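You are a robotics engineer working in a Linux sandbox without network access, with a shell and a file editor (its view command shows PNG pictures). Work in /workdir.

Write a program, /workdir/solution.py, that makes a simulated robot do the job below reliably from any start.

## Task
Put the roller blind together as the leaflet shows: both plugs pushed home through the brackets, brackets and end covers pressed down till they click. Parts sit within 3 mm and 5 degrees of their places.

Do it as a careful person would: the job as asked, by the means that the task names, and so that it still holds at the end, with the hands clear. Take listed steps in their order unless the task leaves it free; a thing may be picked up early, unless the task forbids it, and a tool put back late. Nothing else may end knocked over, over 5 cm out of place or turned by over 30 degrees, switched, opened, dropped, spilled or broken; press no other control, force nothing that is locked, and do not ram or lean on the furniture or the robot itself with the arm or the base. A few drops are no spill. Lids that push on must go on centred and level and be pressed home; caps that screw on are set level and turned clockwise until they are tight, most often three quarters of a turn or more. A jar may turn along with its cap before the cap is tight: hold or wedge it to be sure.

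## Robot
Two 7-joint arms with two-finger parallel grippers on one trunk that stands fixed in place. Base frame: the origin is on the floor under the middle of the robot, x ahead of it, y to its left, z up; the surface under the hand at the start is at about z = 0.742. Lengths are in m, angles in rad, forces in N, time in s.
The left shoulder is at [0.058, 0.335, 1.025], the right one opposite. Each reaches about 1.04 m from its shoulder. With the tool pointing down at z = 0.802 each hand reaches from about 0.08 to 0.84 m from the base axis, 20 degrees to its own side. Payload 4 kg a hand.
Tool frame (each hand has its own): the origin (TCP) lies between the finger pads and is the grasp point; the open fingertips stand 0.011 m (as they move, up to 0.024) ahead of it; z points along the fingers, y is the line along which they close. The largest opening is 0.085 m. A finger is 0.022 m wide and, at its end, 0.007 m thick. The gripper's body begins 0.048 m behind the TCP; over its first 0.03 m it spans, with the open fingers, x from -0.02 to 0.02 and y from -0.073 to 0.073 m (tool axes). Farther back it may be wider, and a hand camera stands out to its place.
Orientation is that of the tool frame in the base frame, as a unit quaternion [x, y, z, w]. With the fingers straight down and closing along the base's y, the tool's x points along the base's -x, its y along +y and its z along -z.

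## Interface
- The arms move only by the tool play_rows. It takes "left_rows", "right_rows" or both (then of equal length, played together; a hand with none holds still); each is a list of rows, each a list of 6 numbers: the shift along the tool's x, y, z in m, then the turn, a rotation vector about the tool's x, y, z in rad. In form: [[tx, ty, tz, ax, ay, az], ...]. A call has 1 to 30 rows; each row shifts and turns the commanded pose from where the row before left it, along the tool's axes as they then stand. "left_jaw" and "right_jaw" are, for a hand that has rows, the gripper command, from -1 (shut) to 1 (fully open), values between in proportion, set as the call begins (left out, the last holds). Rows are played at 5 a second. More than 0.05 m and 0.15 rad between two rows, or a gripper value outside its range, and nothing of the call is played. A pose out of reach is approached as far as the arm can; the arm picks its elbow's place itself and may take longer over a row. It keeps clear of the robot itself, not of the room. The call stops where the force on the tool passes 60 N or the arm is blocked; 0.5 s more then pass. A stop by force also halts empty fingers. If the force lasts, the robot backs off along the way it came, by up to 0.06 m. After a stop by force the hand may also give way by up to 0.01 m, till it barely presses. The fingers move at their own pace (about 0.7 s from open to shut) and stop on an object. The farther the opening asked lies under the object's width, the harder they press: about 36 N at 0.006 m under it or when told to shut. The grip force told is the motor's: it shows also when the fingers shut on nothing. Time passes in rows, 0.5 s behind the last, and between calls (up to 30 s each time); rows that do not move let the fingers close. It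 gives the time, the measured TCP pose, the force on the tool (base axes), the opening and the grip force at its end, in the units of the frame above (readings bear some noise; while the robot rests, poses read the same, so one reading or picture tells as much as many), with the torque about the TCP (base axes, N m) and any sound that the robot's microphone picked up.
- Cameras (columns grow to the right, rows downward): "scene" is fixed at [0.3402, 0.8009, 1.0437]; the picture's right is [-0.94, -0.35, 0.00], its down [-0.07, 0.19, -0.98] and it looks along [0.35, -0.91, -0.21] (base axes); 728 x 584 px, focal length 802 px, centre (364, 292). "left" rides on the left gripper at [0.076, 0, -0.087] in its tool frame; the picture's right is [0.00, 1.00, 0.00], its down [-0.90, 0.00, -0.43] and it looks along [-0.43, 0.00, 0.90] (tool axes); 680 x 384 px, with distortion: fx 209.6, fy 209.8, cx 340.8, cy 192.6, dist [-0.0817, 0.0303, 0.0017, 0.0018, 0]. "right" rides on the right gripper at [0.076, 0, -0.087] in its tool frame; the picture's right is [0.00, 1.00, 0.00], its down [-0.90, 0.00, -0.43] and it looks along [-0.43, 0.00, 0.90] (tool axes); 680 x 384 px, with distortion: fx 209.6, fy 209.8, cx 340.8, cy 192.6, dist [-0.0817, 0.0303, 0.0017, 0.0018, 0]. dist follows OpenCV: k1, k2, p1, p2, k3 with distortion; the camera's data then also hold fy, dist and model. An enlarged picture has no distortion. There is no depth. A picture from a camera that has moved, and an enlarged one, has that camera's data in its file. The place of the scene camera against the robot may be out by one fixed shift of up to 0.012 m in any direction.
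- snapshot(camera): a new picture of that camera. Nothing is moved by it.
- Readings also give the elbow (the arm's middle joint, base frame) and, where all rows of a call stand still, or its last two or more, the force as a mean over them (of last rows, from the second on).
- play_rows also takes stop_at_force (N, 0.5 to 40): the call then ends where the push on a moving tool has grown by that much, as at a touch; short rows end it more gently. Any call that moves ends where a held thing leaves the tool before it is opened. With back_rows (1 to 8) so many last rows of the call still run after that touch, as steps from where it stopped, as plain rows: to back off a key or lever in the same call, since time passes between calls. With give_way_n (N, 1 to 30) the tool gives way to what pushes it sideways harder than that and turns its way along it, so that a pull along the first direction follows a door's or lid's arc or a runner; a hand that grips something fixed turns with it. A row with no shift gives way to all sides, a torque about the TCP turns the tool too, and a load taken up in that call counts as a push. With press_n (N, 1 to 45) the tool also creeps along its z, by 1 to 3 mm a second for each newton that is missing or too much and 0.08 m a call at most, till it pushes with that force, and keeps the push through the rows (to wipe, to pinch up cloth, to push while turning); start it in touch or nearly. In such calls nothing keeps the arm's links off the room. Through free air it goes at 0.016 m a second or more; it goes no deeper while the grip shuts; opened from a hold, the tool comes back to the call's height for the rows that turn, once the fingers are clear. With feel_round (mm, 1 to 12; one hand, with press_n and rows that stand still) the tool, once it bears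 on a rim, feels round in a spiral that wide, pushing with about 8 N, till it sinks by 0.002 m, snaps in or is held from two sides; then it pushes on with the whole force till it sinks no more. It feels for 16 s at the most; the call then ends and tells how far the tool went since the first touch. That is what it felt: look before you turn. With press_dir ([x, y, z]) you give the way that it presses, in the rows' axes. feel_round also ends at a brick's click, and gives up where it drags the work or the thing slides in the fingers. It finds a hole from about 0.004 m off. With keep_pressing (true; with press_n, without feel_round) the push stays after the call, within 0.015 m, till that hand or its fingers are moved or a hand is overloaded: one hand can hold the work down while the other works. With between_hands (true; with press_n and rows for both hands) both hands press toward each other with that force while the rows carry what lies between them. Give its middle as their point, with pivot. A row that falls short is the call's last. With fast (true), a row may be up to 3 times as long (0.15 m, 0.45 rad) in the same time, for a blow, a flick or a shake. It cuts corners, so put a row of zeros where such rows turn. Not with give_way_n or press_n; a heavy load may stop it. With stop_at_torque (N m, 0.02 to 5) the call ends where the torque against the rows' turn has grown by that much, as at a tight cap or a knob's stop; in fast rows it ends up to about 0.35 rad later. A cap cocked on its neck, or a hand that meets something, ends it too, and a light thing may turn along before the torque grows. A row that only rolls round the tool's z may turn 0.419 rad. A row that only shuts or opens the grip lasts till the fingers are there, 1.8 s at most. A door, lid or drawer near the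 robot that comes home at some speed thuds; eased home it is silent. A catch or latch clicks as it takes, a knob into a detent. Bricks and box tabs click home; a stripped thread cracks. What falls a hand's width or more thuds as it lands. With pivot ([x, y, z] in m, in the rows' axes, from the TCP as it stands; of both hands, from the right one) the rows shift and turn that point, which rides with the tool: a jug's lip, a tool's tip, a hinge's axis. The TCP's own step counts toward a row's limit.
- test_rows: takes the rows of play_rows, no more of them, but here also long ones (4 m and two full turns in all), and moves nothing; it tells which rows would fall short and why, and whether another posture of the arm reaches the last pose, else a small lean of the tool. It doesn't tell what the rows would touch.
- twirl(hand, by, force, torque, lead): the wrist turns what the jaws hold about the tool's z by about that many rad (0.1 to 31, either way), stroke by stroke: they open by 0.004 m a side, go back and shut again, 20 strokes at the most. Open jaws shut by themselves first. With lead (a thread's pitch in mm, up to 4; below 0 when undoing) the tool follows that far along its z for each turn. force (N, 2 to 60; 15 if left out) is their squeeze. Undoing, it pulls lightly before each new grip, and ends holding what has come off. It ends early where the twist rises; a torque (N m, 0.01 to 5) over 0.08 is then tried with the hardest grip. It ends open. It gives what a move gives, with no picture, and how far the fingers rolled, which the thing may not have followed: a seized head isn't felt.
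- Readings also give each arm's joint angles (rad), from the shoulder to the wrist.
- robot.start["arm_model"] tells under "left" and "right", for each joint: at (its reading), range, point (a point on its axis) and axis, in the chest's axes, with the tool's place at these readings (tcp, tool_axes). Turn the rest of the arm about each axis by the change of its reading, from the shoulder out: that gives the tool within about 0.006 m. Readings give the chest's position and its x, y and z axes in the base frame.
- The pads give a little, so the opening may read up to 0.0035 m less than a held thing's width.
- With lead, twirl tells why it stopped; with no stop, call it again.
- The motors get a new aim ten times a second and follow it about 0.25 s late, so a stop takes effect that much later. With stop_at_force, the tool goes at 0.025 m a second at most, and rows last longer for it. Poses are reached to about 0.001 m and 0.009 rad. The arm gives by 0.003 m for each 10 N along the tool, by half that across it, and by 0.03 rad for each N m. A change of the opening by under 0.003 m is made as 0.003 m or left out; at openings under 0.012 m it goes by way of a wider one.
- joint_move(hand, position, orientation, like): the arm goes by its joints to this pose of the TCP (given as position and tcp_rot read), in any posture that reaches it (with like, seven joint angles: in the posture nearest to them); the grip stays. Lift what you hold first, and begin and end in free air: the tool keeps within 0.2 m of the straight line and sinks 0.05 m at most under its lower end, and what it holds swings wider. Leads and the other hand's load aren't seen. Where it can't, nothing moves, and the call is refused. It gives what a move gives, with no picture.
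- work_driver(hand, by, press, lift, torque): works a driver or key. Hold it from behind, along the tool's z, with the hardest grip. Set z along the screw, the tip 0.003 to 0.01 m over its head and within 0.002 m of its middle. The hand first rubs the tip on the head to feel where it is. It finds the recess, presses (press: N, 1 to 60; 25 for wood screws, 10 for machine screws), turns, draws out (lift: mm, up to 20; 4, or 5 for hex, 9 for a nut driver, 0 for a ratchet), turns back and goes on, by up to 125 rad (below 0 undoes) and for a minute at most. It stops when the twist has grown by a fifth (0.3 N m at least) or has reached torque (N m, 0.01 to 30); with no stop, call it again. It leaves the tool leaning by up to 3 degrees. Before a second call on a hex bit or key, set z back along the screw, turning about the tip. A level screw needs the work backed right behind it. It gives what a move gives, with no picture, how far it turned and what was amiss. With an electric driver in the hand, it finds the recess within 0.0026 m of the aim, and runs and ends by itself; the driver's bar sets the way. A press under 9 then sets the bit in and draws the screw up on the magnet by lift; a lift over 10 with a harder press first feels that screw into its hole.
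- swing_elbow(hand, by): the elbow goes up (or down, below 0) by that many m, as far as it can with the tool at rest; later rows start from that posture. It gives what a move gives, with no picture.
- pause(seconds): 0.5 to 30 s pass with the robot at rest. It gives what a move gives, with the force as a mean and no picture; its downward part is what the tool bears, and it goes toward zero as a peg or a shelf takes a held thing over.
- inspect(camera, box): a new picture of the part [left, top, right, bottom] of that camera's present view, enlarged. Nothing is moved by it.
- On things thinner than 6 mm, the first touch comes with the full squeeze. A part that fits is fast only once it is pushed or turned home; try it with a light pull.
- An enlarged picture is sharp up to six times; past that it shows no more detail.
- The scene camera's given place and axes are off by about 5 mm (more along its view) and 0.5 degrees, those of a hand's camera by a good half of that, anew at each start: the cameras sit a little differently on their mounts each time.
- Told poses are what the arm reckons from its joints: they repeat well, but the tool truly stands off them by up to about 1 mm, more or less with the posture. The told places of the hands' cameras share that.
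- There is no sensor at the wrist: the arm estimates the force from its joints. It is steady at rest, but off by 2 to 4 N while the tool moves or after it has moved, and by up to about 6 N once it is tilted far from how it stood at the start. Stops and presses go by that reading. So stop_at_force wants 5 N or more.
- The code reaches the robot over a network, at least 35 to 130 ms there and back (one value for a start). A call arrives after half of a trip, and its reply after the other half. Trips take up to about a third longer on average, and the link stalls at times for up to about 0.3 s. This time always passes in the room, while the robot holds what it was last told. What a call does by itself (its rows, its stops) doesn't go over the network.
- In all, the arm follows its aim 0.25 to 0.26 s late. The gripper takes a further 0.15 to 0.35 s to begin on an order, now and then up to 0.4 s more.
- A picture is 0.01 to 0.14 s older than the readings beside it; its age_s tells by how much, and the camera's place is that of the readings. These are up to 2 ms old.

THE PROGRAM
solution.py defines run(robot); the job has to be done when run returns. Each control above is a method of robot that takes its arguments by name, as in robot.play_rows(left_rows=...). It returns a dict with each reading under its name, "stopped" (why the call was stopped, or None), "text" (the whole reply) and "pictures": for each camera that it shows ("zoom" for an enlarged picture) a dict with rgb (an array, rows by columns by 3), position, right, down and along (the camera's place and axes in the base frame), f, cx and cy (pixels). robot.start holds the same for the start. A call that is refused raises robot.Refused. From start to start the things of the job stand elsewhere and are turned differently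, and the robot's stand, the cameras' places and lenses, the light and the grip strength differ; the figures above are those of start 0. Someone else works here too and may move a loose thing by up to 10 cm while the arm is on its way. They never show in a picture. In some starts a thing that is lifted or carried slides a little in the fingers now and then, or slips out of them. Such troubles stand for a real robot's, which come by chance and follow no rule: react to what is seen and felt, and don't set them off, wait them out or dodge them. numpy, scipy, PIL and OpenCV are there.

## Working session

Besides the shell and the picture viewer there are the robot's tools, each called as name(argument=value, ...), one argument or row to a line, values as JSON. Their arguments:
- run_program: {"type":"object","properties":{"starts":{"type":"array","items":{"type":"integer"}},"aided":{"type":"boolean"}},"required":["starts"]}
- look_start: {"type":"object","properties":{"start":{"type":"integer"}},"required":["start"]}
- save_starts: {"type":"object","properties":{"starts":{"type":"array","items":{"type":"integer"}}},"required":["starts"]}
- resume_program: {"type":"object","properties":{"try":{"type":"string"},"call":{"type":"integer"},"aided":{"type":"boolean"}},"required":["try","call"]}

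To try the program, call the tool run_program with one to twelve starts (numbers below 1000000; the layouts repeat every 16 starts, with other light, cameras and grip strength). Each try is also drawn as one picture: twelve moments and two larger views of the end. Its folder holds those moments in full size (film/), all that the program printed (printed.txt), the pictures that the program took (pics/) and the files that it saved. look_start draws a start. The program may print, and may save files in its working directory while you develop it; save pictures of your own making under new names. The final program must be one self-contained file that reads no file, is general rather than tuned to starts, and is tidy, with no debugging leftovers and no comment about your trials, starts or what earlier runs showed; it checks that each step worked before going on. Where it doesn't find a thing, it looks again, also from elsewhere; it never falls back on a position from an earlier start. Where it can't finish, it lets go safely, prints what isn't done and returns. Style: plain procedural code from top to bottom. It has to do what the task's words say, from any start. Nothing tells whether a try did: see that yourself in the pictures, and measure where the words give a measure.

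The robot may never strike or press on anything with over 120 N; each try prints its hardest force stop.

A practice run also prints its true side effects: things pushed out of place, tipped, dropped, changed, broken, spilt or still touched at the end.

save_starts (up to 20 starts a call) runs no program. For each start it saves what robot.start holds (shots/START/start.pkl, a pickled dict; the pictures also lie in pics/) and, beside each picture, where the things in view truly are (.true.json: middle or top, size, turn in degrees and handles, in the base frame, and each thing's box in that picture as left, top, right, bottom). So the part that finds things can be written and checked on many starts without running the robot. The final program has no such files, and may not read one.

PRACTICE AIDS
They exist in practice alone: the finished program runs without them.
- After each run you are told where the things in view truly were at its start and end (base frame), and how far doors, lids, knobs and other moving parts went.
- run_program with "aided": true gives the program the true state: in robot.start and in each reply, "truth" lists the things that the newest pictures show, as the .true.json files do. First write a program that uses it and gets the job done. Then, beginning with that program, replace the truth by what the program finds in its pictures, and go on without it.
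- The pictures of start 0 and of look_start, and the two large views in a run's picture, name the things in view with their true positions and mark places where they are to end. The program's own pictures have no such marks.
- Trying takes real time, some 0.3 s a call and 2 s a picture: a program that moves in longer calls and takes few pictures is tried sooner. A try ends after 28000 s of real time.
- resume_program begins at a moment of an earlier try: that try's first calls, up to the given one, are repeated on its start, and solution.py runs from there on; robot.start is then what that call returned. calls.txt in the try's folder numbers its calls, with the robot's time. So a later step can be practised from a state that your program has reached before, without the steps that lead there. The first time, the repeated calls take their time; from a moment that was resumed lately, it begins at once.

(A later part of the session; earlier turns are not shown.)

```bash
cd /workdir && cat src/c_fit.py src/d_kinds.py
```

```text
# ---------------------------------------------------------------- fitting shapes to pictures

def make_view(hand, picture, hiders):
    """An enlarged picture as brightness and two colour contrasts, with its camera."""
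    level = np.float32(state.lens[hand]["rgb"].mean())
    logs = np.log(cv2.GaussianBlur(picture["rgb"].astype(np.float32), (0, 0), 0.8 if level > 30 else 1.2) * 95 / level + 12)
    red, green, blue = np.moveaxis(logs, 2, 0)
    image = np.dstack([logs.mean(axis=2), 3 * (blue - (red + green) / 2), 2 * (red - green)])
    axes = Rotation.from_matrix(np.array([picture["right"], picture["down"], picture["along"]]).T).as_matrix()
    return Record(hand=hand, image=image, told=frame(picture["position"], axes), f=picture["f"],
                  centre=np.array([picture["cx"], picture["cy"]]) - PIXEL_MIDDLE, shift=np.eye(4), hiders=hiders)


def camera_of(view):
    return view.told @ state.mount[view.hand] @ view.shift


def pixels(view, points):
    """Where points given in the camera's axes lie in the picture."""
    return points[..., :2] / np.maximum(points[..., 2:], 1e-3) * view.f + view.centre


def sample(image, where):
    flat = where.reshape(-1, 2).astype(np.float32)
    grid = np.pad(flat, ((0, -len(flat) % 512), (0, 0))).reshape(-1, 512, 2)
    values = cv2.remap(image, grid, None, cv2.INTER_LINEAR, borderMode=cv2.BORDER_REPLICATE)
    return values.reshape(-1, *image.shape[2:])[:len(flat)].reshape(*where.shape[:-1], *image.shape[2:])


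def in_picture(view, where, margin):
    return np.all((where > margin) & (where < np.array(view.image.shape[1::-1]) - 1 - margin), axis=-1)


def hidden(points, eye, solids, margin):
    """Which points lie behind one of the solids, these grown by margin."""
    covered = np.zeros(len(points), bool)
    for normals, offsets in solids:
        room = offsets + margin - points @ normals.T
        rate = (eye - points) @ normals.T
        crossing = room / np.where(np.abs(rate) < 1e-12, 1e-12, rate)
        enter = np.where(rate < 0, crossing, 0).max(axis=1)
        leave = np.where(rate >= 0, crossing, 1).min(axis=1)
        covered |= np.maximum(enter, 0) < np.minimum(leave, 1)
    return covered


def outline(form, pose, view, hiders=None):
    """The edge points of a shape that face the camera, with their outward normals in the picture.

    With hiders (solids, their pose, a margin), only those in the picture and not behind these.
    """
    camera = camera_of(view)
    to_camera = inv(camera) @ pose
    eye = inv(to_camera)[:3, 3]
    sight = unit(eye - form.points)
    first, second = np.sum(sight * form.first, axis=1), np.sum(sight * form.second, axis=1)
    rim = first * second < 0
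    seen = apply(to_camera, form.points)
    keep = (rim | form.sharp & (np.minimum(first, second) > 0) | (first == second) & (first > 0.1)) & (seen[:, 2] > 0.03)
    index = np.flatnonzero(keep & (in_picture(view, pixels(view, seen), 4) | (hiders is None)))
    index = index[~hidden(form.points[index], eye, form.solids, -0.15 * MM)]
    for solids, place, margin in hiders or []:
        index = index[~hidden(apply(inv(place) @ pose, form.points[index]), apply(inv(place), camera[:3, 3]), solids, margin)]
    across = np.cross(sight[index], form.tangents[index])
    lengths = form.lengths[index] * np.linalg.norm(across, axis=1)
    across *= np.where(np.sum(across * (form.first + form.second)[index], axis=1) < 0, -1, 1)[:, None]
    normals = unit((across @ to_camera[:3, :3].T)[:, :2])
    return Record(index=index, seen=seen[index], where=pixels(view, seen[index]), normals=normals,
                  lengths=lengths, rim=rim[index])


def find_edges(item, view, tolerance, others):
    """Looks across each edge of a body for the edge in the picture, about tolerance far."""
    edge = outline(item.form, item.pose, view, view.hiders + [(other.form.solids, other.pose, 0.3 * MM) for other in others])
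    if len(edge.index) < 5:
        return None
    scale = view.f / np.median(edge.seen[:, 2])
    spread = max(tolerance * scale, 1.0)
    steps = np.arange(-int(2 * spread + 3), int(2 * spread + 3) + 1)
    along = edge.normals[:, ::-1] * [1, -1] * max(0.35 * MM * scale, 0.7)
    where = edge.where[:, None] + steps[None, :, None] * edge.normals[:, None]
    profile = sum(sample(view.image, where + k * along[:, None]) for k in (-1, 0, 1)) / 3
    slope = np.linalg.norm(np.gradient(ndimage.gaussian_filter1d(profile, 0.6 + 0.06 * spread, axis=1), axis=1), axis=2)
    slope *= in_picture(view, where, 1)
    left, middle, right = slope[:, :-2], slope[:, 1:-1], slope[:, 2:]
    merit = (middle >= left) * (middle > right) * middle ** 2 / (middle + 0.08) ** 1.5 * np.exp(-0.5 * (steps[1:-1] / spread) ** 2)
    rows, best = np.arange(len(merit)), merit.argmax(axis=1)
    left, middle, right = left[rows, best], middle[rows, best], right[rows, best]
    offset = steps[1:-1][best] + np.clip(0.5 * (right - left) / np.maximum(2 * middle - left - right, 1e-6), -1, 1)
    target = edge.where + offset[:, None] * edge.normals
    edge.planes = unit(np.c_[edge.normals, -np.sum(edge.normals * (target - view.centre), axis=1) / view.f])
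    edge.strength = (merit.max(axis=1) > 0) * middle ** 2 / (middle ** 2 + 0.025 ** 2)
    edge.noise = np.hypot(0.15 * MM, 0.5 / scale)
    edge.miss = np.abs(offset) / scale
    return edge


def body(form, pose, spread, axes=np.eye(3)):
    """A shape that may lie spread far from a pose, along and about the given axes."""
    return Record(form=form, pose=pose, spread=np.array(spread), axes=axes)


def fit(bodies, views, start, calibrate=()):
    """Moves bodies till their edges lie on those in the views, looking about start far for them.

    The first view sets the frame, the others may shift a little against it. The cameras of the
    hands in calibrate get their mounts corrected too. Each body is given the length of its
    edges in view and the share of it that was found.
    """
    blocks = [(item.pose, np.kron(np.eye(2), item.axes), item.spread) for item in bodies]
    for view in views:
        view.shift = np.eye(4)
        slack = 1e-3 if view is views[0] else 1 if view.hand == views[0].hand else 3
        blocks.append((np.eye(4), np.eye(6), slack * np.repeat([0.5 * MM, 0.06 * DEG], 3)))
    blocks += [(np.eye(4), np.eye(6), np.repeat([3 * MM, 0.4 * DEG], 3)) for _ in calibrate]
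    prior = linalg.block_diag(*[basis @ np.diag(spread ** -2) @ basis.T for _, basis, spread in blocks])
    tolerances = [start * 0.6 ** k for k in range(12) if start * 0.6 ** k > 0.35 * MM] + [0.35 * MM] * 2
    for tolerance in tolerances:
        found = [(i, j, edge) for i, item in enumerate(bodies) for j, view in enumerate(views)
                 if (edge := find_edges(item, view, tolerance, [other for other in bodies if other is not item]))]
        for _ in range(3):
            poses = [item.pose for item in bodies] + [view.shift for view in views] + [state.mount[hand] for hand in calibrate]
            errors = [np.r_[now[:3, 3] - then[:3, 3], rotvec(now[:3, :3] @ then[:3, :3].T)] for now, (then, _, _) in zip(poses, blocks)]
            normal, pull = prior.copy(), prior @ np.concatenate(errors)
            for i, j, edge in found:
                camera, pose = camera_of(views[j]), bodies[i].pose
                arms = bodies[i].form.points[edge.index] @ pose[:3, :3].T
                seen = apply(inv(camera), arms + pose[:3, 3])
                miss = np.sum(seen * edge.planes, axis=1)
                planes = edge.planes @ camera[:3, :3].T
                rates = np.zeros((len(miss), len(blocks), 6))
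                rates[:, i] = np.c_[planes, np.cross(arms, planes)]
                rates[:, len(bodies) + j] = -np.c_[edge.planes, np.cross(seen, edge.planes)]
                if views[j].hand in calibrate:
                    rates[:, calibrate.index(views[j].hand) - len(calibrate)] = rates[:, len(bodies) + j]
                rates = rates.reshape(len(miss), -1)
                weights = edge.strength * edge.lengths / (8 * MM) / edge.noise ** 2
                weights /= (1 + (miss / max(0.8 * tolerance, 1.5 * edge.noise)) ** 2) ** 2
                normal += rates.T @ (rates * weights[:, None])
                pull += rates.T @ (weights * miss)
            steps = -np.linalg.solve(normal, pull).reshape(-1, 6)
            poses = [frame(pose[:3, 3] + step[:3], rot(step[3:]) @ pose[:3, :3]) for pose, step in zip(poses, steps)]
            for item in bodies:
                item.pose = poses.pop(0)
            for view in views:
                view.shift = poses.pop(0)
            state.mount.update(zip(calibrate, poses))
    for i, item in enumerate(bodies):
        edges = [edge for k, _, edge in found if k == i]
        matched = sum(np.sum(edge.lengths * edge.strength * np.exp(-0.5 * (edge.miss / (2 * edge.noise)) ** 2)) for edge in edges)
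        item.length = sum(edge.lengths.sum() for edge in edges)
        item.share = matched / max(item.length, 0.03)
        item.doubt = np.sqrt(np.diag(np.linalg.inv(normal)))[6 * i:6 * i + 6]
    return bodies[0]

# ---------------------------------------------------------------- the parts: how they lie, are held and sit

FULL, HALF = 2 * np.pi, np.pi
GREY_BLUENESS = -0.28
GREY, DARK = [(-0.9, 2), (0.4, 9), (-0.7, 0.15)], [(-9, -0.3), (0.5, 9), (-0.7, 0.15)]
BLUE, ORANGE = [(-1.2, 1), (0.9, 9), (-9, 0.05)], [(-2, 0.5), (-99, -0.3), (0.3, 9)]
LEFT_END, RIGHT_END = -1, 1
RAIL_HEIGHT, SLOT, BRACKET_SEAT, AXIS = 12 * MM, 174.6 * MM, 1.5 * MM, 24.5 * MM


def rest(form, height, pitch=0.0, roll=0.0, turn=FULL, middle=(0, 0, 0), lay=False):
    """A way to rest on the table: the origin height mm up, the middle over the z axis.
    It looks the same after turn. With lay, the part may be put down that way."""
    axes = rot(pitch * DEG * Y) @ rot(roll * DEG * X)
    return Record(form=form, pose=frame((height * Z - axes @ middle * [1, 1, 0]) * MM, axes), turn=turn, lay=lay)


def grasps(tip, closing, angle, width, opening, seats=True):
    """Two grasps, with the camera on either side. The fingertips end at tip (mm) and point along -z,
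    turned by an angle about the line of closing. With seats, the part can be fitted in that grasp."""
    pointing = rot(angle * DEG * closing) @ -Z
    place = np.multiply(tip, MM) - fingertip(width * MM) * pointing
    return [Record(pose=frame(place, np.c_[np.cross(way, pointing), way, pointing]), width=width * MM, opening=opening * MM, seats=seats)
            for way in (closing, -closing)]


def bracket_grasps():
    found = []
    for angle in (0, 15, -15, 30, -30):
        found += grasps((0, 21 * np.sin(angle * DEG), 38 - 21 * np.cos(angle * DEG)), X, angle, 6, 30)
    for side in (-1, 1):
        found += grasps((side * 7.3, 0, 9), Y, side * 38, 43.4, 62) + grasps((-side * 1.2, 0, 13), Y, side * 90, 43.4, 62, False)
    return found


def plug_grasps():
    return grasps((-12.5, 0, -7), Y, 0, 39.1, 56) + grasps((14, 0, -2), Y, 45, 25.8, 56, False)


def cover_grasps():
    found = grasps((0, 0, -3), Y, 0, 51.1, 70)
    for angle in (38, 65, 90, 115, 135):
        tip = (11 * abs(np.cos(angle * DEG)) - 9, 0, -6 * np.cos(angle * DEG))
        found += grasps(tip, Y, angle, 51.1, 70, angle < 45)
    return found + grasps((0, 11, 11), X, -45, 23.8, 45, False)


ROLLS = [frame(axes=rot(angle * DEG * X)) for angle in range(0, 360, 10)]
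SAME, TURNED = np.eye(4), frame(axes=rot(np.pi * Z))
KINDS = {
    "bracket": Record(form=BRACKET, radius=0.025, colour=DARK, twins=[SAME], grasps=bracket_grasps(),
                      rests=[rest(SUNK_BRACKET, 13.8)] + [rest(BRACKET, 3, pitch, middle=18 * Z, lay=True) for pitch in (90, -90)]),
    "roller": Record(form=ROLLER, radius=0.17, colour=BLUE, twins=ROLLS + [TURNED @ roll for roll in ROLLS],
                     grasps=grasps((0, 0, -9), Y, 0, 44, 66)[:1], rests=[rest(ROLLER, 25, turn=HALF)]),
    "spring plug": Record(form=SPRING_PLUG, radius=0.035, colour=ORANGE, twins=ROLLS, grasps=plug_grasps(),
                          rests=[rest(SPRING_PLUG, 19.4, 7.3, middle=20 * X, lay=True), rest(SPRING_PLUG, 12, -90, turn=0.1)]),
    "idle plug": Record(form=IDLE_PLUG, radius=0.025, colour=GREY, twins=ROLLS, grasps=plug_grasps(),
                        rests=[rest(IDLE_PLUG, 18.9, 14.9, middle=8 * X, lay=True), rest(IDLE_PLUG, 12, -90, turn=0.1)]),
    "cover": Record(form=COVER, radius=0.03, colour=GREY, twins=[SAME, TURNED], grasps=cover_grasps(),
                    rests=[rest(COVER, 11.9, 90, lay=True), rest(COVER, 25.5, turn=HALF, lay=True),
                           rest(COVER, 25.5, 0, 90), rest(COVER, 25.5, 0, 180, HALF)]),
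}
STEPS = [("bracket", LEFT_END), ("bracket", RIGHT_END), ("roller", 0), ("spring plug", LEFT_END), ("idle plug", RIGHT_END),
         ("cover", LEFT_END), ("cover", RIGHT_END)]


def seat_of(name, end):
    """Where a part belongs, in the rail's frame: x toward the robot's right, y away from the robot."""
    if name == "bracket":
        return frame((end * SLOT, 0, BRACKET_SEAT))
    if name == "roller":
        return frame(22.3 * MM * Z)
    if name == "cover":
        return frame((end * (SLOT + 6 * MM), 0, 25.5 * MM))
    return frame((end * (SLOT + 3 * MM), 0, AXIS)) @ (SAME if end == LEFT_END else TURNED)


def assembly():
    """The rail with the parts that have been fitted to it."""
    return joined([(RAIL, SAME)] + [(KINDS[name].form, seat_of(name, end)) for name, end in state.fitted])
```

```bash
cd /workdir && cat src/d_move.py src/e_find.py
```

```text
# ---------------------------------------------------------------- moving the arms

CARRY = 0.14


def act(name, **arguments):
    reply = getattr(state.robot, name)(**arguments)
    if "left_position" in reply:
        state.reading = reply
    state.clicks += sum("snap" in line or "click" in line for line in reply["text"].splitlines() if line.startswith("heard"))
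    return reply


def tool(hand):
    return frame(state.reading[f"{hand}_position"], Rotation.from_quat(state.reading[f"{hand}_tcp_rot"]).as_matrix())


def joints_of(hand):
    return np.array(state.reading[f"{hand}_joint angles"])


def gap(hand):
    return max(round(state.reading[f"{hand}_finger_gap"], 4), 0.0)


def force(hand):
    return np.array(state.reading[f"{hand}_contact_force"])


def holds(hand):
    return state.grip is not None and state.grip.hand == hand


def upright(yaw, lean=0.0, toward=0.0):
    """Tool axes with the camera's side at the heading yaw, the fingers leaning from straight down toward a heading."""
    return rot(lean * np.array([np.sin(toward), -np.cos(toward), 0])) @ rot(yaw * Z) @ np.diag([1.0, -1, -1])


def euler(axes, bent_back=False):
    """Angles about z, y and z again of a stack of rotations."""
    sign = -1 if bent_back else 1
    return np.c_[np.arctan2(sign * axes[:, 1, 2], sign * axes[:, 0, 2]), sign * np.arccos(np.clip(axes[:, 2, 2], -1, 1)),
                 np.arctan2(sign * axes[:, 2, 1], -sign * axes[:, 2, 0])]


def arm_at(hand, joints):
    """Points along the arm from the elbow to the fingers, and the tool's pose, at joint angles."""
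    side = SIDE[hand]
    angles = joints * [-side, 1, side, 1, side, 1, side]
    upper = Rotation.from_euler("ZYZ", angles[:3]).as_matrix()
    fore = upper @ rot(angles[3] * Y)
    axes = fore @ Rotation.from_euler("ZYZ", angles[4:]).as_matrix() @ np.diag([-1.0, -1, 1])
    elbow, wrist, place = SHOULDER * [1, side, 1] + np.cumsum([UPPER_ARM * upper[:, 2], FOREARM * fore[:, 2], WRIST_TO_TOOL * axes[:, 2]], axis=0)
    pose = frame(place, axes)
    return np.r_[np.linspace(elbow, wrist, 5), np.linspace(wrist, place - 0.02 * axes[:, 2], 6), [apply(pose, (0.05, 0, -0.1))]], pose


def posture(hand, pose, near=None):
    """The easiest joint angles for a tool pose, if asked near others, and how awkward they are (inf when out of reach)."""
    side = SIDE[hand]
    reach = pose[:3, 3] - WRIST_TO_TOOL * pose[:3, 2] - SHOULDER * [1, side, 1]
    distance = np.linalg.norm(reach)
    if not 0.27 < distance < UPPER_ARM + FOREARM - 0.008:
        return None, np.inf
    along = reach / distance
    ahead = (distance ** 2 + UPPER_ARM ** 2 - FOREARM ** 2) / (2 * distance)
    sideways = unit(np.cross(Z, along))
    swivel = np.radians(np.arange(-30, 61, 10))
    out = np.cos(swivel)[:, None] * np.cross(along, sideways) + side * np.sin(swivel)[:, None] * sideways
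    upper = (ahead * along + np.sqrt(UPPER_ARM ** 2 - ahead ** 2) * out) / UPPER_ARM
    fore = unit(reach - UPPER_ARM * upper)
    hinge = unit(np.cross(upper, fore))
    shoulder = euler(np.stack([np.cross(hinge, upper), hinge, upper], axis=2))
    elbow = np.arccos(np.sum(upper * fore, axis=1))
    wrist = np.stack([np.cross(hinge, fore), hinge, fore], axis=1) @ pose[:3, :3] @ np.diag([-1.0, -1, 1])
    joints = np.vstack([np.c_[shoulder, elbow, euler(wrist, back)] for back in (False, True)]) * [-side, 1, side, 1, side, 1, side]
    room = (JOINT_LIMITS - np.abs(joints)).min(axis=1)
    cost = (0.4 * np.tile(swivel - 0.15, 2) ** 2 + 0.15 * joints[:, 4] ** 2 + 0.03 * joints[:, 6] ** 2
            + 3 * np.maximum(0.45 - np.abs(joints[:, 5]), 0) + 4 * np.maximum(0.5 - room, 0)
            + 2 * np.maximum(0.7 - joints[:, 3], 0) + np.where(room < 0.12, np.inf, 0))
    best = np.argmin(cost if near is None else cost + np.sum((joints - near) ** 2, axis=1))
    return joints[best], cost[best]


def hand_points(opening):
    """The corners of the hand's boxes."""
    boxes = hand_boxes(opening)
    return np.concatenate([boxes[:, pick, range(3)] for pick in itertools.product((0, 1), repeat=3)])


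def headroom(points):
    """How far points stand above the table and what may be on it."""
    cells = np.clip(((points[:, :2] - MAP[0, 0]) / CELL).round().astype(int), 0, np.array(MAP.shape[:2]) - 1)
    return points[:, 2] - state.table - state.heights[cells[:, 0], cells[:, 1]]


def known_points(but=None):
    """Points on the assembly and on the loose parts."""
    if state.rail is None:
        return np.zeros((0, 3))
    items = [Record(form=assembly(), pose=state.rail)] + [part for part in loose_parts() if part is not but]
    points = np.vstack([apply(item.pose, item.form.points) for item in items])
    return points[np.unique((points / 0.007).round(), axis=0, return_index=True)[1]]


def effort(hand, pose, opening, obstacles):
    """The cost of a tool pose: an awkward posture, and nearness to things on the table."""
    if pose[2, 2] > -0.3:
        return np.inf
    corners = apply(pose, hand_points(opening))
    if corners[:, 2].min() < state.table + 0.8 * MM:
        return np.inf
    cost = posture(hand, pose)[1]
    if cost == np.inf:
        return cost
    boxes, near = hand_boxes(opening), apply(inv(pose), obstacles)
    near = near[np.all(np.abs(near[:, :2]) < 0.11, axis=1) & (near[:, 2] < 0.03), None]
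    depth = np.minimum(near - boxes[:, 0], boxes[:, 1] - near).min(axis=2).max(initial=-1.0)
    return (cost + 0.3 * posture(hand, shifted(pose, 0.06 * Z))[1]
            + 40 * max(0.005 - headroom(corners).min(), 0) + 300 * max(depth + 0.002, 0))


def arm_gap(hand, joints):
    """How near the arm's middle line would be to the other arm's."""
    own, other = arm_at(hand, joints)[0], arm_at(OTHER[hand], joints_of(OTHER[hand]))[0]
    return np.linalg.norm(own[:, None] - other, axis=2).min()


def rows_between(start, goal, step=0.03):
    turn = rotvec(start[:3, :3].T @ goal[:3, :3])
    way = start[:3, :3].T @ (goal[:3, 3] - start[:3, 3])
    count = max(1, int(np.ceil(max(np.linalg.norm(way) / step, np.linalg.norm(turn) / 0.12))))
    return [np.r_[rot(-turn * k / count) @ way / count, turn / count].tolist() for k in range(count)]


def play(hand, rows, **options):
    for first in range(0, len(rows), 30):
        reply = act("play_rows", **{f"{hand}_rows": rows[first:first + 30]}, **options)
        if reply["stopped"]:
            state.aim[hand] = tool(hand)
            break
    return reply


def jaws(hand, opening):
    if abs(gap(hand) - opening) > 3 * MM:
        play(hand, [STILL], **{f"{hand}_jaw": 2 * opening / WIDEST - 1})


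def aim(hand):
    """The commanded pose: the last goal while the tool is there, else the pose that is read."""
    distance, angle = apart(state.aim[hand], tool(hand))
    return state.aim[hand] if distance < 2.5 * MM and angle < 1.2 * DEG else tool(hand)


def glide(hand, goal, step=0.03, **options):
    """Moves the tool along a straight line. Tells whether it went all the way."""
    rows = rows_between(aim(hand), goal, step) + [STILL]
    state.aim[hand] = goal
    return not play(hand, rows, **options)["stopped"]


def settle(hand, goal):
    """Brings the tool exactly to a pose close by."""
    for _ in range(4):
        distance, angle = apart(tool(hand), goal)
        if distance < 0.25 * MM and angle < 0.3 * DEG:
            break
        glide(hand, aim(hand) @ inv(tool(hand)) @ goal, 0.01)


def raised(hand, pose, height):
    """The pose at a height over the table at least, drawn toward the shoulder if the arm needs that."""
    pose = shifted(pose, max(state.table + height - pose[2, 3], 0) * Z)
    inward = unit((SHOULDER * [1, SIDE[hand], 1] - pose[:3, 3]) * [1, 1, 0])
    options = [shifted(pose, by * inward) for by in np.arange(0, 0.2, 0.01)]
    return min(options, key=lambda option: posture(hand, option)[1] + 12 * apart(option, pose)[0])


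def rise(hand):
    """Lifts the hand clear of the things on the table."""
    if tool(hand)[2, 3] < state.table + CARRY - 0.01:
        glide(hand, shifted(tool(hand), min(0.06, state.table + CARRY - tool(hand)[2, 3]) * Z), 0.015)
    if tool(hand)[2, 3] < state.table + CARRY - 0.01:
        glide(hand, raised(hand, tool(hand), CARRY))


def home(hand):
    return frame((0.36, 0.42 * SIDE[hand], state.table + 0.25), upright(-1.2 * SIDE[hand], 0.15))


def route_risk(hand, stops):
    """How near the hand and its load come to the room and the other arm on the way through postures."""
    points = hand_points(gap(hand))
    if holds(hand):
        points = np.r_[points, apply(state.grip.held, state.grip.form.points[::25])]
    risk, stops = 0.0, [joints_of(hand)] + stops
    for start, goal in zip(stops, stops[1:]):
        for joints in np.linspace(start, goal, 2 + int(np.abs(goal - start).max() / 0.15))[1:]:
            swept = apply(arm_at(hand, joints)[1], points)
            risk = max(risk, 0.03 - headroom(swept).min(), state.table + 0.07 - swept[:, 2].min(), 0.13 - arm_gap(hand, joints))
    return risk


def travel(hand, goal, toward=None):
    """Brings the tool to a pose through free air, in a posture that suits the pose it goes toward next."""
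    rise(hand)
    like = posture(hand, goal if toward is None else toward)[0]
    over = raised(hand, goal, CARRY)
    drawn = [shifted(pose, [min(0.45 - pose[0, 3], 0), 0, max(state.table + 0.24 - pose[2, 3], 0)]) for pose in (tool(hand), over)]
    routes = []
    for extra, poses in enumerate([[over], [drawn[0], over], [drawn[1], over], [*drawn, over], [home(hand), over]]):
        stops = [posture(hand, pose, joints_of(hand) if pose is drawn[0] else like) for pose in poses]
        if all(cost < np.inf for _, cost in stops):
            stops = [joints for joints, _ in stops]
            routes.append((route_risk(hand, stops) + 0.002 * extra, list(zip(poses, stops))))
    for _, route in sorted(routes, key=lambda route: route[0]):
        try:
            for pose, joints in route:
                state.aim[hand] = pose
                act("joint_move", hand=hand, position=pose[:3, 3].tolist(), like=joints.tolist(),
                    orientation=Rotation.from_matrix(pose[:3, :3]).as_quat().tolist())
        except state.robot.Refused:
            continue
        if apart(tool(hand), over)[0] < 0.01:
            break
    else:
        raise Failed(f"the {hand} arm finds no way")
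    if apart(over, goal)[0] > MM:
        check_grip()
        glide(hand, goal)


def park(hand):
    if apart(tool(hand), home(hand))[0] > 0.02:
        travel(hand, home(hand))


def check_grip():
    """Notices when the held part is gone."""
    if state.grip is not None and gap(state.grip.hand) < 0.5 * state.grip.width:
        name, state.grip = state.grip.name, None
        raise Failed(f"the {name} slipped out of the fingers")


# ---------------------------------------------------------------- looking

def look(hand, point, half):
    """An enlarged view round a point, about half wide to its top and its bottom."""
    lens = state.lens[hand]
    seen = apply(inv(tool(hand) @ CAMERA @ state.mount[hand]), point)
    flat = np.clip(seen[:2] / max(seen[2], 0.01), -1.7, 1.7)
    square = flat @ flat
    middle = lens["f"] * flat * (1 + lens["dist"][0] * square + lens["dist"][1] * square ** 2) + [lens["cx"], lens["cy"]]
    size = np.array(lens["rgb"].shape[1::-1])
    box = size * np.clip(2 * half * lens["f"] / max(seen[2], 0.01) / size[1], 1 / 6, 1)
    corner = np.clip(middle - box / 2, 0, size - box)
    reply = act("inspect", camera=hand, box=np.r_[corner, corner + box].round().astype(int).tolist())
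    hiders = [([brick(*box) for box in hand_boxes(gap(each))[:-1 if each == hand else None]], tool(each), 0.4 * MM) for each in HANDS]
    return make_view(hand, reply["pictures"]["zoom"], hiders)


def viewpoint(point, axes, distance, above=0.25):
    """The tool pose from which the camera sees a point at a distance, above its picture's middle by an angle."""
    sight = apply(CAMERA, distance * np.array([0, -np.sin(above), np.cos(above)]))
    return frame(point - axes @ sight, axes)


def go_to_see(hand, point, distance, dislike):
    """Brings a hand's camera to see a point. dislike gives the cost of seeing it from a place."""
    obstacles, best, best_cost = known_points(), None, np.inf
    sights = [rot(azimuth * DEG * Z) @ rot((90 + elevation) * DEG * Y) for azimuth in range(0, 360, 20) for elevation in (30, 45, 60, 75)]
    options = sorted(((dislike(point - distance * axes[:, 2]), axes) for axes in sights), key=lambda option: option[0])
    for base, axes in options:
        if base >= best_cost:
            break
        for roll, aside in itertools.product(range(0, 360, 30), (0, -0.5, 0.5)):
            camera = frame(point - distance * axes[:, 2], axes @ rot(roll * DEG * Z) @ rot(aside * Y - 0.2 * X))
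            pose = camera @ inv(CAMERA)
            cost = base + 0.3 * abs(aside) + 30 * max(state.table + 0.1 - pose[2, 3], 0)
            cost += effort(hand, pose, gap(hand), obstacles) if cost < best_cost else np.inf
            if cost < best_cost:
                cost += 40 * max(0.2 - arm_gap(hand, posture(hand, pose)[0]), 0)
                cost += 40 * max(0.04 - headroom(apply(pose, hand_points(gap(hand)))).min(), 0)
            if cost < best_cost:
                best, best_cost = pose, cost
    if best is None:
        raise Failed(f"the {hand} camera finds no place to look from")
    travel(hand, best)


# ---------------------------------------------------------------- finding things on the table

CELL = 0.004
MAP = np.stack(np.meshgrid(np.arange(0.1, 1.1, CELL), np.arange(-0.6, 0.8, CELL), indexing="ij"), axis=-1)
ON_TABLE = [8 * MM, 8 * MM, 1.5 * MM, 0.5 * DEG, 0.5 * DEG, 10 * DEG]


def add_edge_maps(view):
    """Gives a view the strength of its sharp edges, and that in each of eight directions."""
    across, down = (cv2.Sobel(view.image, cv2.CV_32F, *order, scale=1 / 8) for order in ((1, 0), (0, 1)))
    xx, yy, xy = (np.sum(a * b, axis=2) for a, b in ((across, across), (down, down), (across, down)))
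    slope = np.sqrt(np.hypot(xx - yy, 2 * xy))
    sharp = np.maximum(slope - cv2.GaussianBlur(slope, (0, 0), 3), 0)
    angle = np.arctan2(2 * xy, xx - yy) / 2
    grain = cv2.medianBlur(np.clip(slope * 2000, 0, 255).astype(np.uint8), 61) / np.float32(2000)
    least = np.clip(1.8 * grain, 0.016, 0.04 if state.lens[view.hand]["rgb"].mean() > 30 else 0.08)
    view.busy = cv2.dilate(np.float32(cv2.blur(sharp, (3, 3)) > least), np.ones((5, 5)))
    view.directed = np.array([sharp ** 2 / (sharp ** 2 + 0.025 ** 2) * np.cos(angle - k * np.pi / 8) ** 8 for k in range(8)])


def map_table(views, known=()):
    """Marks the cells of the table that are bare, and guesses how high unknown things stand on the others."""
    points = np.dstack([MAP, np.full(MAP.shape[:2], state.table)])
    seen, busy = np.zeros((2, *MAP.shape[:2]), bool)
    for view in views:
        where = pixels(view, apply(inv(camera_of(view)), points))
        inside = in_picture(view, where, 3)
        for solids, place, *_ in view.hiders + [(item.form.solids, item.pose) for item in known]:
            inside[inside] = ~hidden(apply(inv(place), points[inside]), apply(inv(place), camera_of(view)[:3, 3]), solids, 4 * MM)
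        seen |= inside
        busy |= inside & (sample(view.busy, where) > 0.5)
    specks, _ = ndimage.label(busy, np.ones((3, 3)))
    busy &= np.bincount(specks.ravel())[specks] > 15
    patches, _ = ndimage.label(ndimage.binary_erosion(seen & ~busy, iterations=2))
    bare = ndimage.binary_dilation(patches == np.bincount(patches[patches > 0]).argmax(), iterations=2)
    hull = cv2.convexHull(np.argwhere(bare)[:, ::-1].astype(np.int32))
    top = cv2.fillConvexPoly(np.zeros(bare.shape, np.uint8), hull, 1)
    state.taken = (cv2.dilate(top, np.ones((25, 25))) > 0) & ndimage.binary_dilation(~bare, iterations=3)
    state.room = ndimage.distance_transform_edt(bare) * CELL
    behind = MAP[..., 0] > 0.6 if state.rail is None else apply(inv(state.rail), points)[..., 1] > 0.05
    state.heights = np.minimum(1.7 * ndimage.distance_transform_edt(~bare) * CELL, np.where(behind, 0.27, 0.05))
    for hand in {view.hand for view in views}:
        spots = [(view, pixels(view, apply(inv(camera_of(view)), points[state.room > 0.01]))) for view in views if view.hand == hand]
        state.table_colour[hand] = np.median(np.vstack([sample(view.image, where[in_picture(view, where, 3)]) for view, where in spots]), axis=0)


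def coloured(kind, view):
    """Where a view has a kind's colour. Colours count from the table's, blueness in steps from that to grey."""
    table = state.table_colour[view.hand]
    low, high = np.transpose(kind.colour)
    contrast = (cv2.blur(view.image, (3, 3)) - table) / [1, max(GREY_BLUENESS - table[1], 0.25), 1]
    return cv2.morphologyEx(np.all((contrast > low) & (contrast < high), axis=2).astype(np.float32), cv2.MORPH_OPEN, np.ones((3, 3)))


def lone_patches(mask, view, radius):
    """The patches of a mask that are about as large as a part."""
    _, labels, sizes, _ = cv2.connectedComponentsWithStats(mask.astype(np.uint8))
    extent = sizes[:, 2:4].max(axis=1) / view.f * (camera_of(view)[2, 3] - state.table)
    return mask * ((extent > 0.8 * radius) & (extent < 5 * radius))[labels]


def colour_contrast(kind, item, views):
    """How much more of a kind's colour there is just inside a body's silhouette than outside it."""
    found = [np.zeros(3)]
    for view in views:
        edge = outline(item.form, item.pose, view, view.hiders)
        if edge.rim.any():
            step = edge.normals * view.f * MM / edge.seen[:, 2:]
            inside, outside = sample(coloured(kind, view), np.array([edge.where - 2 * step, edge.where + 4 * step]))
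            found.append((inside - 0.7 * outside)[edge.rim])
    return np.concatenate(found).mean()


def resting(way, place, yaw):
    return frame((*place[:2], state.table), rot(yaw * Z)) @ way.pose


def spaced(weights, count):
    """So many indices, each standing for the same sum of weights."""
    sums = np.cumsum(weights)
    return np.searchsorted(sums, (np.arange(count) + 0.5) / count * sums[-1])


def candidates(kind, way, views, count, lone):
    """The poses of a part at rest whose outlines best meet the edges and the colours in the views."""
    every = 1 if kind.radius < 0.1 else 3
    places = MAP[::every, ::every][state.taken[::every, ::every]]
    middles = np.c_[places, np.full(len(places), state.table + apply(way.pose, way.form.points)[:, 2].mean())]
    masks = [coloured(kind, view) for view in views]
    spots = [pixels(view, apply(inv(camera_of(view)), middles)) for view in views]
    patches = [lone_patches(mask, view, kind.radius) for view, mask in zip(views, masks)] if lone else masks
    likely = np.any([in_picture(view, where, 0) & (sample(cv2.blur(patch, (41, 41)), where) > 0.08)
                     for view, where, patch in zip(views, spots, patches)], axis=0)
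    yaws = np.linspace(0, way.turn, int(np.ceil(way.turn * kind.radius / (1.4 * every * CELL))), endpoint=False)
    form = packed(way.form.rows[::1 + len(way.form.rows) // 1000 * 2], way.form.solids)
    sums = np.zeros((4, len(yaws), len(places)))
    tiles = np.unique(np.floor(places / 0.2), axis=0, return_inverse=True)[1].ravel()
    for view, where, mask in zip(views, spots, masks):
        to_camera = inv(camera_of(view))
        slack = np.ones((int(every * CELL * view.f / 0.7) * 2 + 1,) * 2)
        planes = [cv2.dilate(plane, slack) for plane in (*view.directed, mask)] + [cv2.erode(mask, slack), np.ones_like(mask)]
        planes = np.pad([cv2.blur(plane, (3, 3)) for plane in planes], ((0, 0), (1, 1), (1, 1)))
        near = likely & in_picture(view, where, -0.7 * kind.radius * view.f / 0.35)
        for tile in np.unique(tiles[near]):
            members = np.flatnonzero(near & (tiles == tile))
            middle = places[members].mean(axis=0)
            offsets = ((places[members] - middle) @ to_camera[:3, :2].T).astype(np.float32)
            for k, yaw in enumerate(yaws):
                edge = outline(form, resting(way, middle, yaw), view)
                direction = np.round(np.arctan2(edge.normals[:, 1], edge.normals[:, 0]) * 8 / np.pi).astype(int) % 8
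                weights = edge.lengths / np.sqrt(ndimage.uniform_filter1d(np.bincount(direction, edge.lengths, 8), 3, mode="wrap")[direction] + 1e-6)
                lines, rim = spaced(weights * np.where(edge.rim, 1, 0.4), 40), spaced(weights * edge.rim, 20)
                outward = np.c_[edge.normals[rim], np.zeros(20)] * MM
                points = np.r_[edge.seen[lines], edge.seen[rim] - 2 * outward, edge.seen[rim] + 6 * outward, edge.seen[rim]]
                plane = np.r_[direction[lines], np.repeat([8, 9, 10], 20)]
                spot = pixels(view, points[:, None].astype(np.float32) + offsets) + 1.5
                column, row = np.moveaxis(np.clip(spot, 0, np.array(planes.shape[:0:-1]) - 1).astype(int), 2, 0)
                sums[:, k, members] += [part.mean(axis=0) for part in np.split(planes[plane[:, None], row, column], [40, 60, 80])]
    edges, inside, outside = sums[:3] / (sums[3] + 0.15)
    scores, poses = edges * (inside - 0.7 * outside), []
    for _ in range(count):
        k, j = np.unravel_index(scores.argmax(), scores.shape)
        poses.append(resting(way, places[j], yaws[k]))
        turned = np.abs(wrap((yaws - yaws[k]) * FULL / way.turn)) * way.turn / FULL
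        scores[np.ix_(turned < 0.5, np.linalg.norm(places - places[j], axis=1) < 0.015 * every)] = 0
    return poses


def search(kind, way, views, count, lone):
    """Parts that rest in a way, as fitted to the views, each with its merit."""
    found = []
    for pose in candidates(kind, way, views, count, lone):
        unsure = np.multiply(ON_TABLE, [1, 1, 2 if state.rail is not None else 10, 1, 1, 1])
        part = fit([body(way.form, pose, unsure)], views, 4 * MM if kind.radius < 0.1 else 11 * MM)
        part.way, part.merit = way, part.share ** 2 * max(colour_contrast(kind, part, views), 0) ** 0.7
        found.append(part)
    for view in views:
        view.shift = SAME
    return found


def find_rail(views):
    """The assembly's pose, with x toward the robot's right."""
    way = rest(assembly(), RAIL_HEIGHT / MM, turn=FULL if state.fitted else HALF)
    found = search(Record(radius=0.2, colour=GREY), way, views, 6, False)
    for rail in found:
        rail.pose = rail.pose @ (TURNED if rail.pose[1, 0] > 0 and not state.fitted else SAME)
    best = max(found, key=lambda rail: rail.share * (rail.pose[1, 0] < 0))
    note('rail', [(round(r.share, 2), centre(r)[:2].round(2)) for r in found])
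    if best.share < 0.55:
        raise Failed("the rail is not to be seen")
    return level(best.pose)


def calibrate(hand):
    """Corrects a hand camera's mount from views of the rail's near end, and takes the table's height from them."""
    side, obstacles = SIDE[hand], known_points()
    end = apply(state.rail, (-side * 0.17, 0, 0))
    park(OTHER[hand])
    travel(hand, viewpoint(apply(state.rail, (-side * 0.08, 0, 0)), upright(0, 0.15), 0.33))
    views = [look(hand, state.rail[:3, 3], 0.14)]
    rail = fit([body(RAIL, state.rail, [0.01, 0.01, 0.01, 0.02 * DEG, 0.02 * DEG, 3 * DEG])], views, 6 * MM)
    for yaw, lean, toward in ((side * 2.4, 0.35, 0), (side * 1.7, 0.25, -side * 1.5), (0, 0.1, 0), (-side * 1.7, 0.25, side * 1.5)):
        pose = viewpoint(end, upright(yaw, lean, toward), 0.21)
        if effort(hand, pose, WIDEST, obstacles) < 3:
            travel(hand, pose)
            views.append(look(hand, end, 0.05))
    for start in (6 * MM, 2 * MM):
        rail = fit([body(RAIL, rail.pose, [0.01, 0.01, 0.01, 0.02 * DEG, 0.02 * DEG, 3 * DEG])], views, start, (hand,))
    note('calibrated', hand, len(views), rail.share, show(rail.pose), show(state.mount[hand]))
    if rail.share < 0.6:
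        state.mount[hand] = SAME
        raise Failed("the rail is not where it was")
    state.rail, state.levels[hand] = level(rail.pose), rail.pose[2, 3] - RAIL_HEIGHT
    state.table = np.mean(list(state.levels.values()))


def wanted(name):
    """How many parts of a kind still lie loose."""
    held = state.grip is not None and state.grip.name == name
    return sum(step[0] == name and step not in state.fitted for step in STEPS) - held


def loose_parts():
    return [part for name, parts in state.found.items() for part in parts[:wanted(name)]]


def survey():
    """Looks over the table with both hands and finds the rail and the loose parts. Each survey looks from other places."""
    aside = 0.04 * np.array([np.sin(2.4 * state.surveys), np.sin(1.5 * state.surveys), 0])
    state.surveys += 1
    views = []
    for hand in HANDS:
        rise(hand)
    for x in (0.34, 0.52, 0.70):
        for hand, y in (("right", -0.09), ("left", 0.35)):
            travel(hand, viewpoint(np.array([x, y, state.table]) + aside, upright(0, 0.2), 0.36))
        views += [look(hand, np.array([x, y, state.table]) + aside, 0.16) for hand, y in (("left", 0.35), ("right", -0.09))]
    for view in views:
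        add_edge_maps(view)
    map_table(views)
    state.found, state.rail = {}, find_rail(views)
    if len(state.levels) < 2:
        map_table(views, [Record(form=RAIL, pose=state.rail)])
        for hand in HANDS:
            calibrate(hand)
    map_table(views)
    for name, kind in KINDS.items():
        state.found[name] = []
        for lone in (kind.radius < 0.1, False):
            if sum(part.merit > 0.25 for part in state.found[name]) < wanted(name):
                parts = [part for way in kind.rests for part in search(kind, way, views, 4 * wanted(name), lone)]
                state.found[name] = distinct(state.found[name] + parts, name)
        note(name, [(round(p.share, 2), round(p.merit, 2), [w is p.way for w in kind.rests].index(True), centre(p)[:2].round(3)) for p in state.found[name][:4]])
    map_table(views, [Record(form=assembly(), pose=state.rail)] + loose_parts())


def distinct(parts, name):
    """The likely ones among parts, best first, without doubles and without those that are fitted."""
    kept = []
    taken = [centre(Record(form=KINDS[step[0]].form, pose=state.rail @ seat_of(*step))) for step in state.fitted]
    for part in sorted(parts, key=lambda part: -part.merit):
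        if part.merit > 0.15 and all(np.linalg.norm(centre(part) - place) > 0.025 for place in taken):
            part.name = name
            kept.append(part)
            taken.append(centre(part))
    return kept
```

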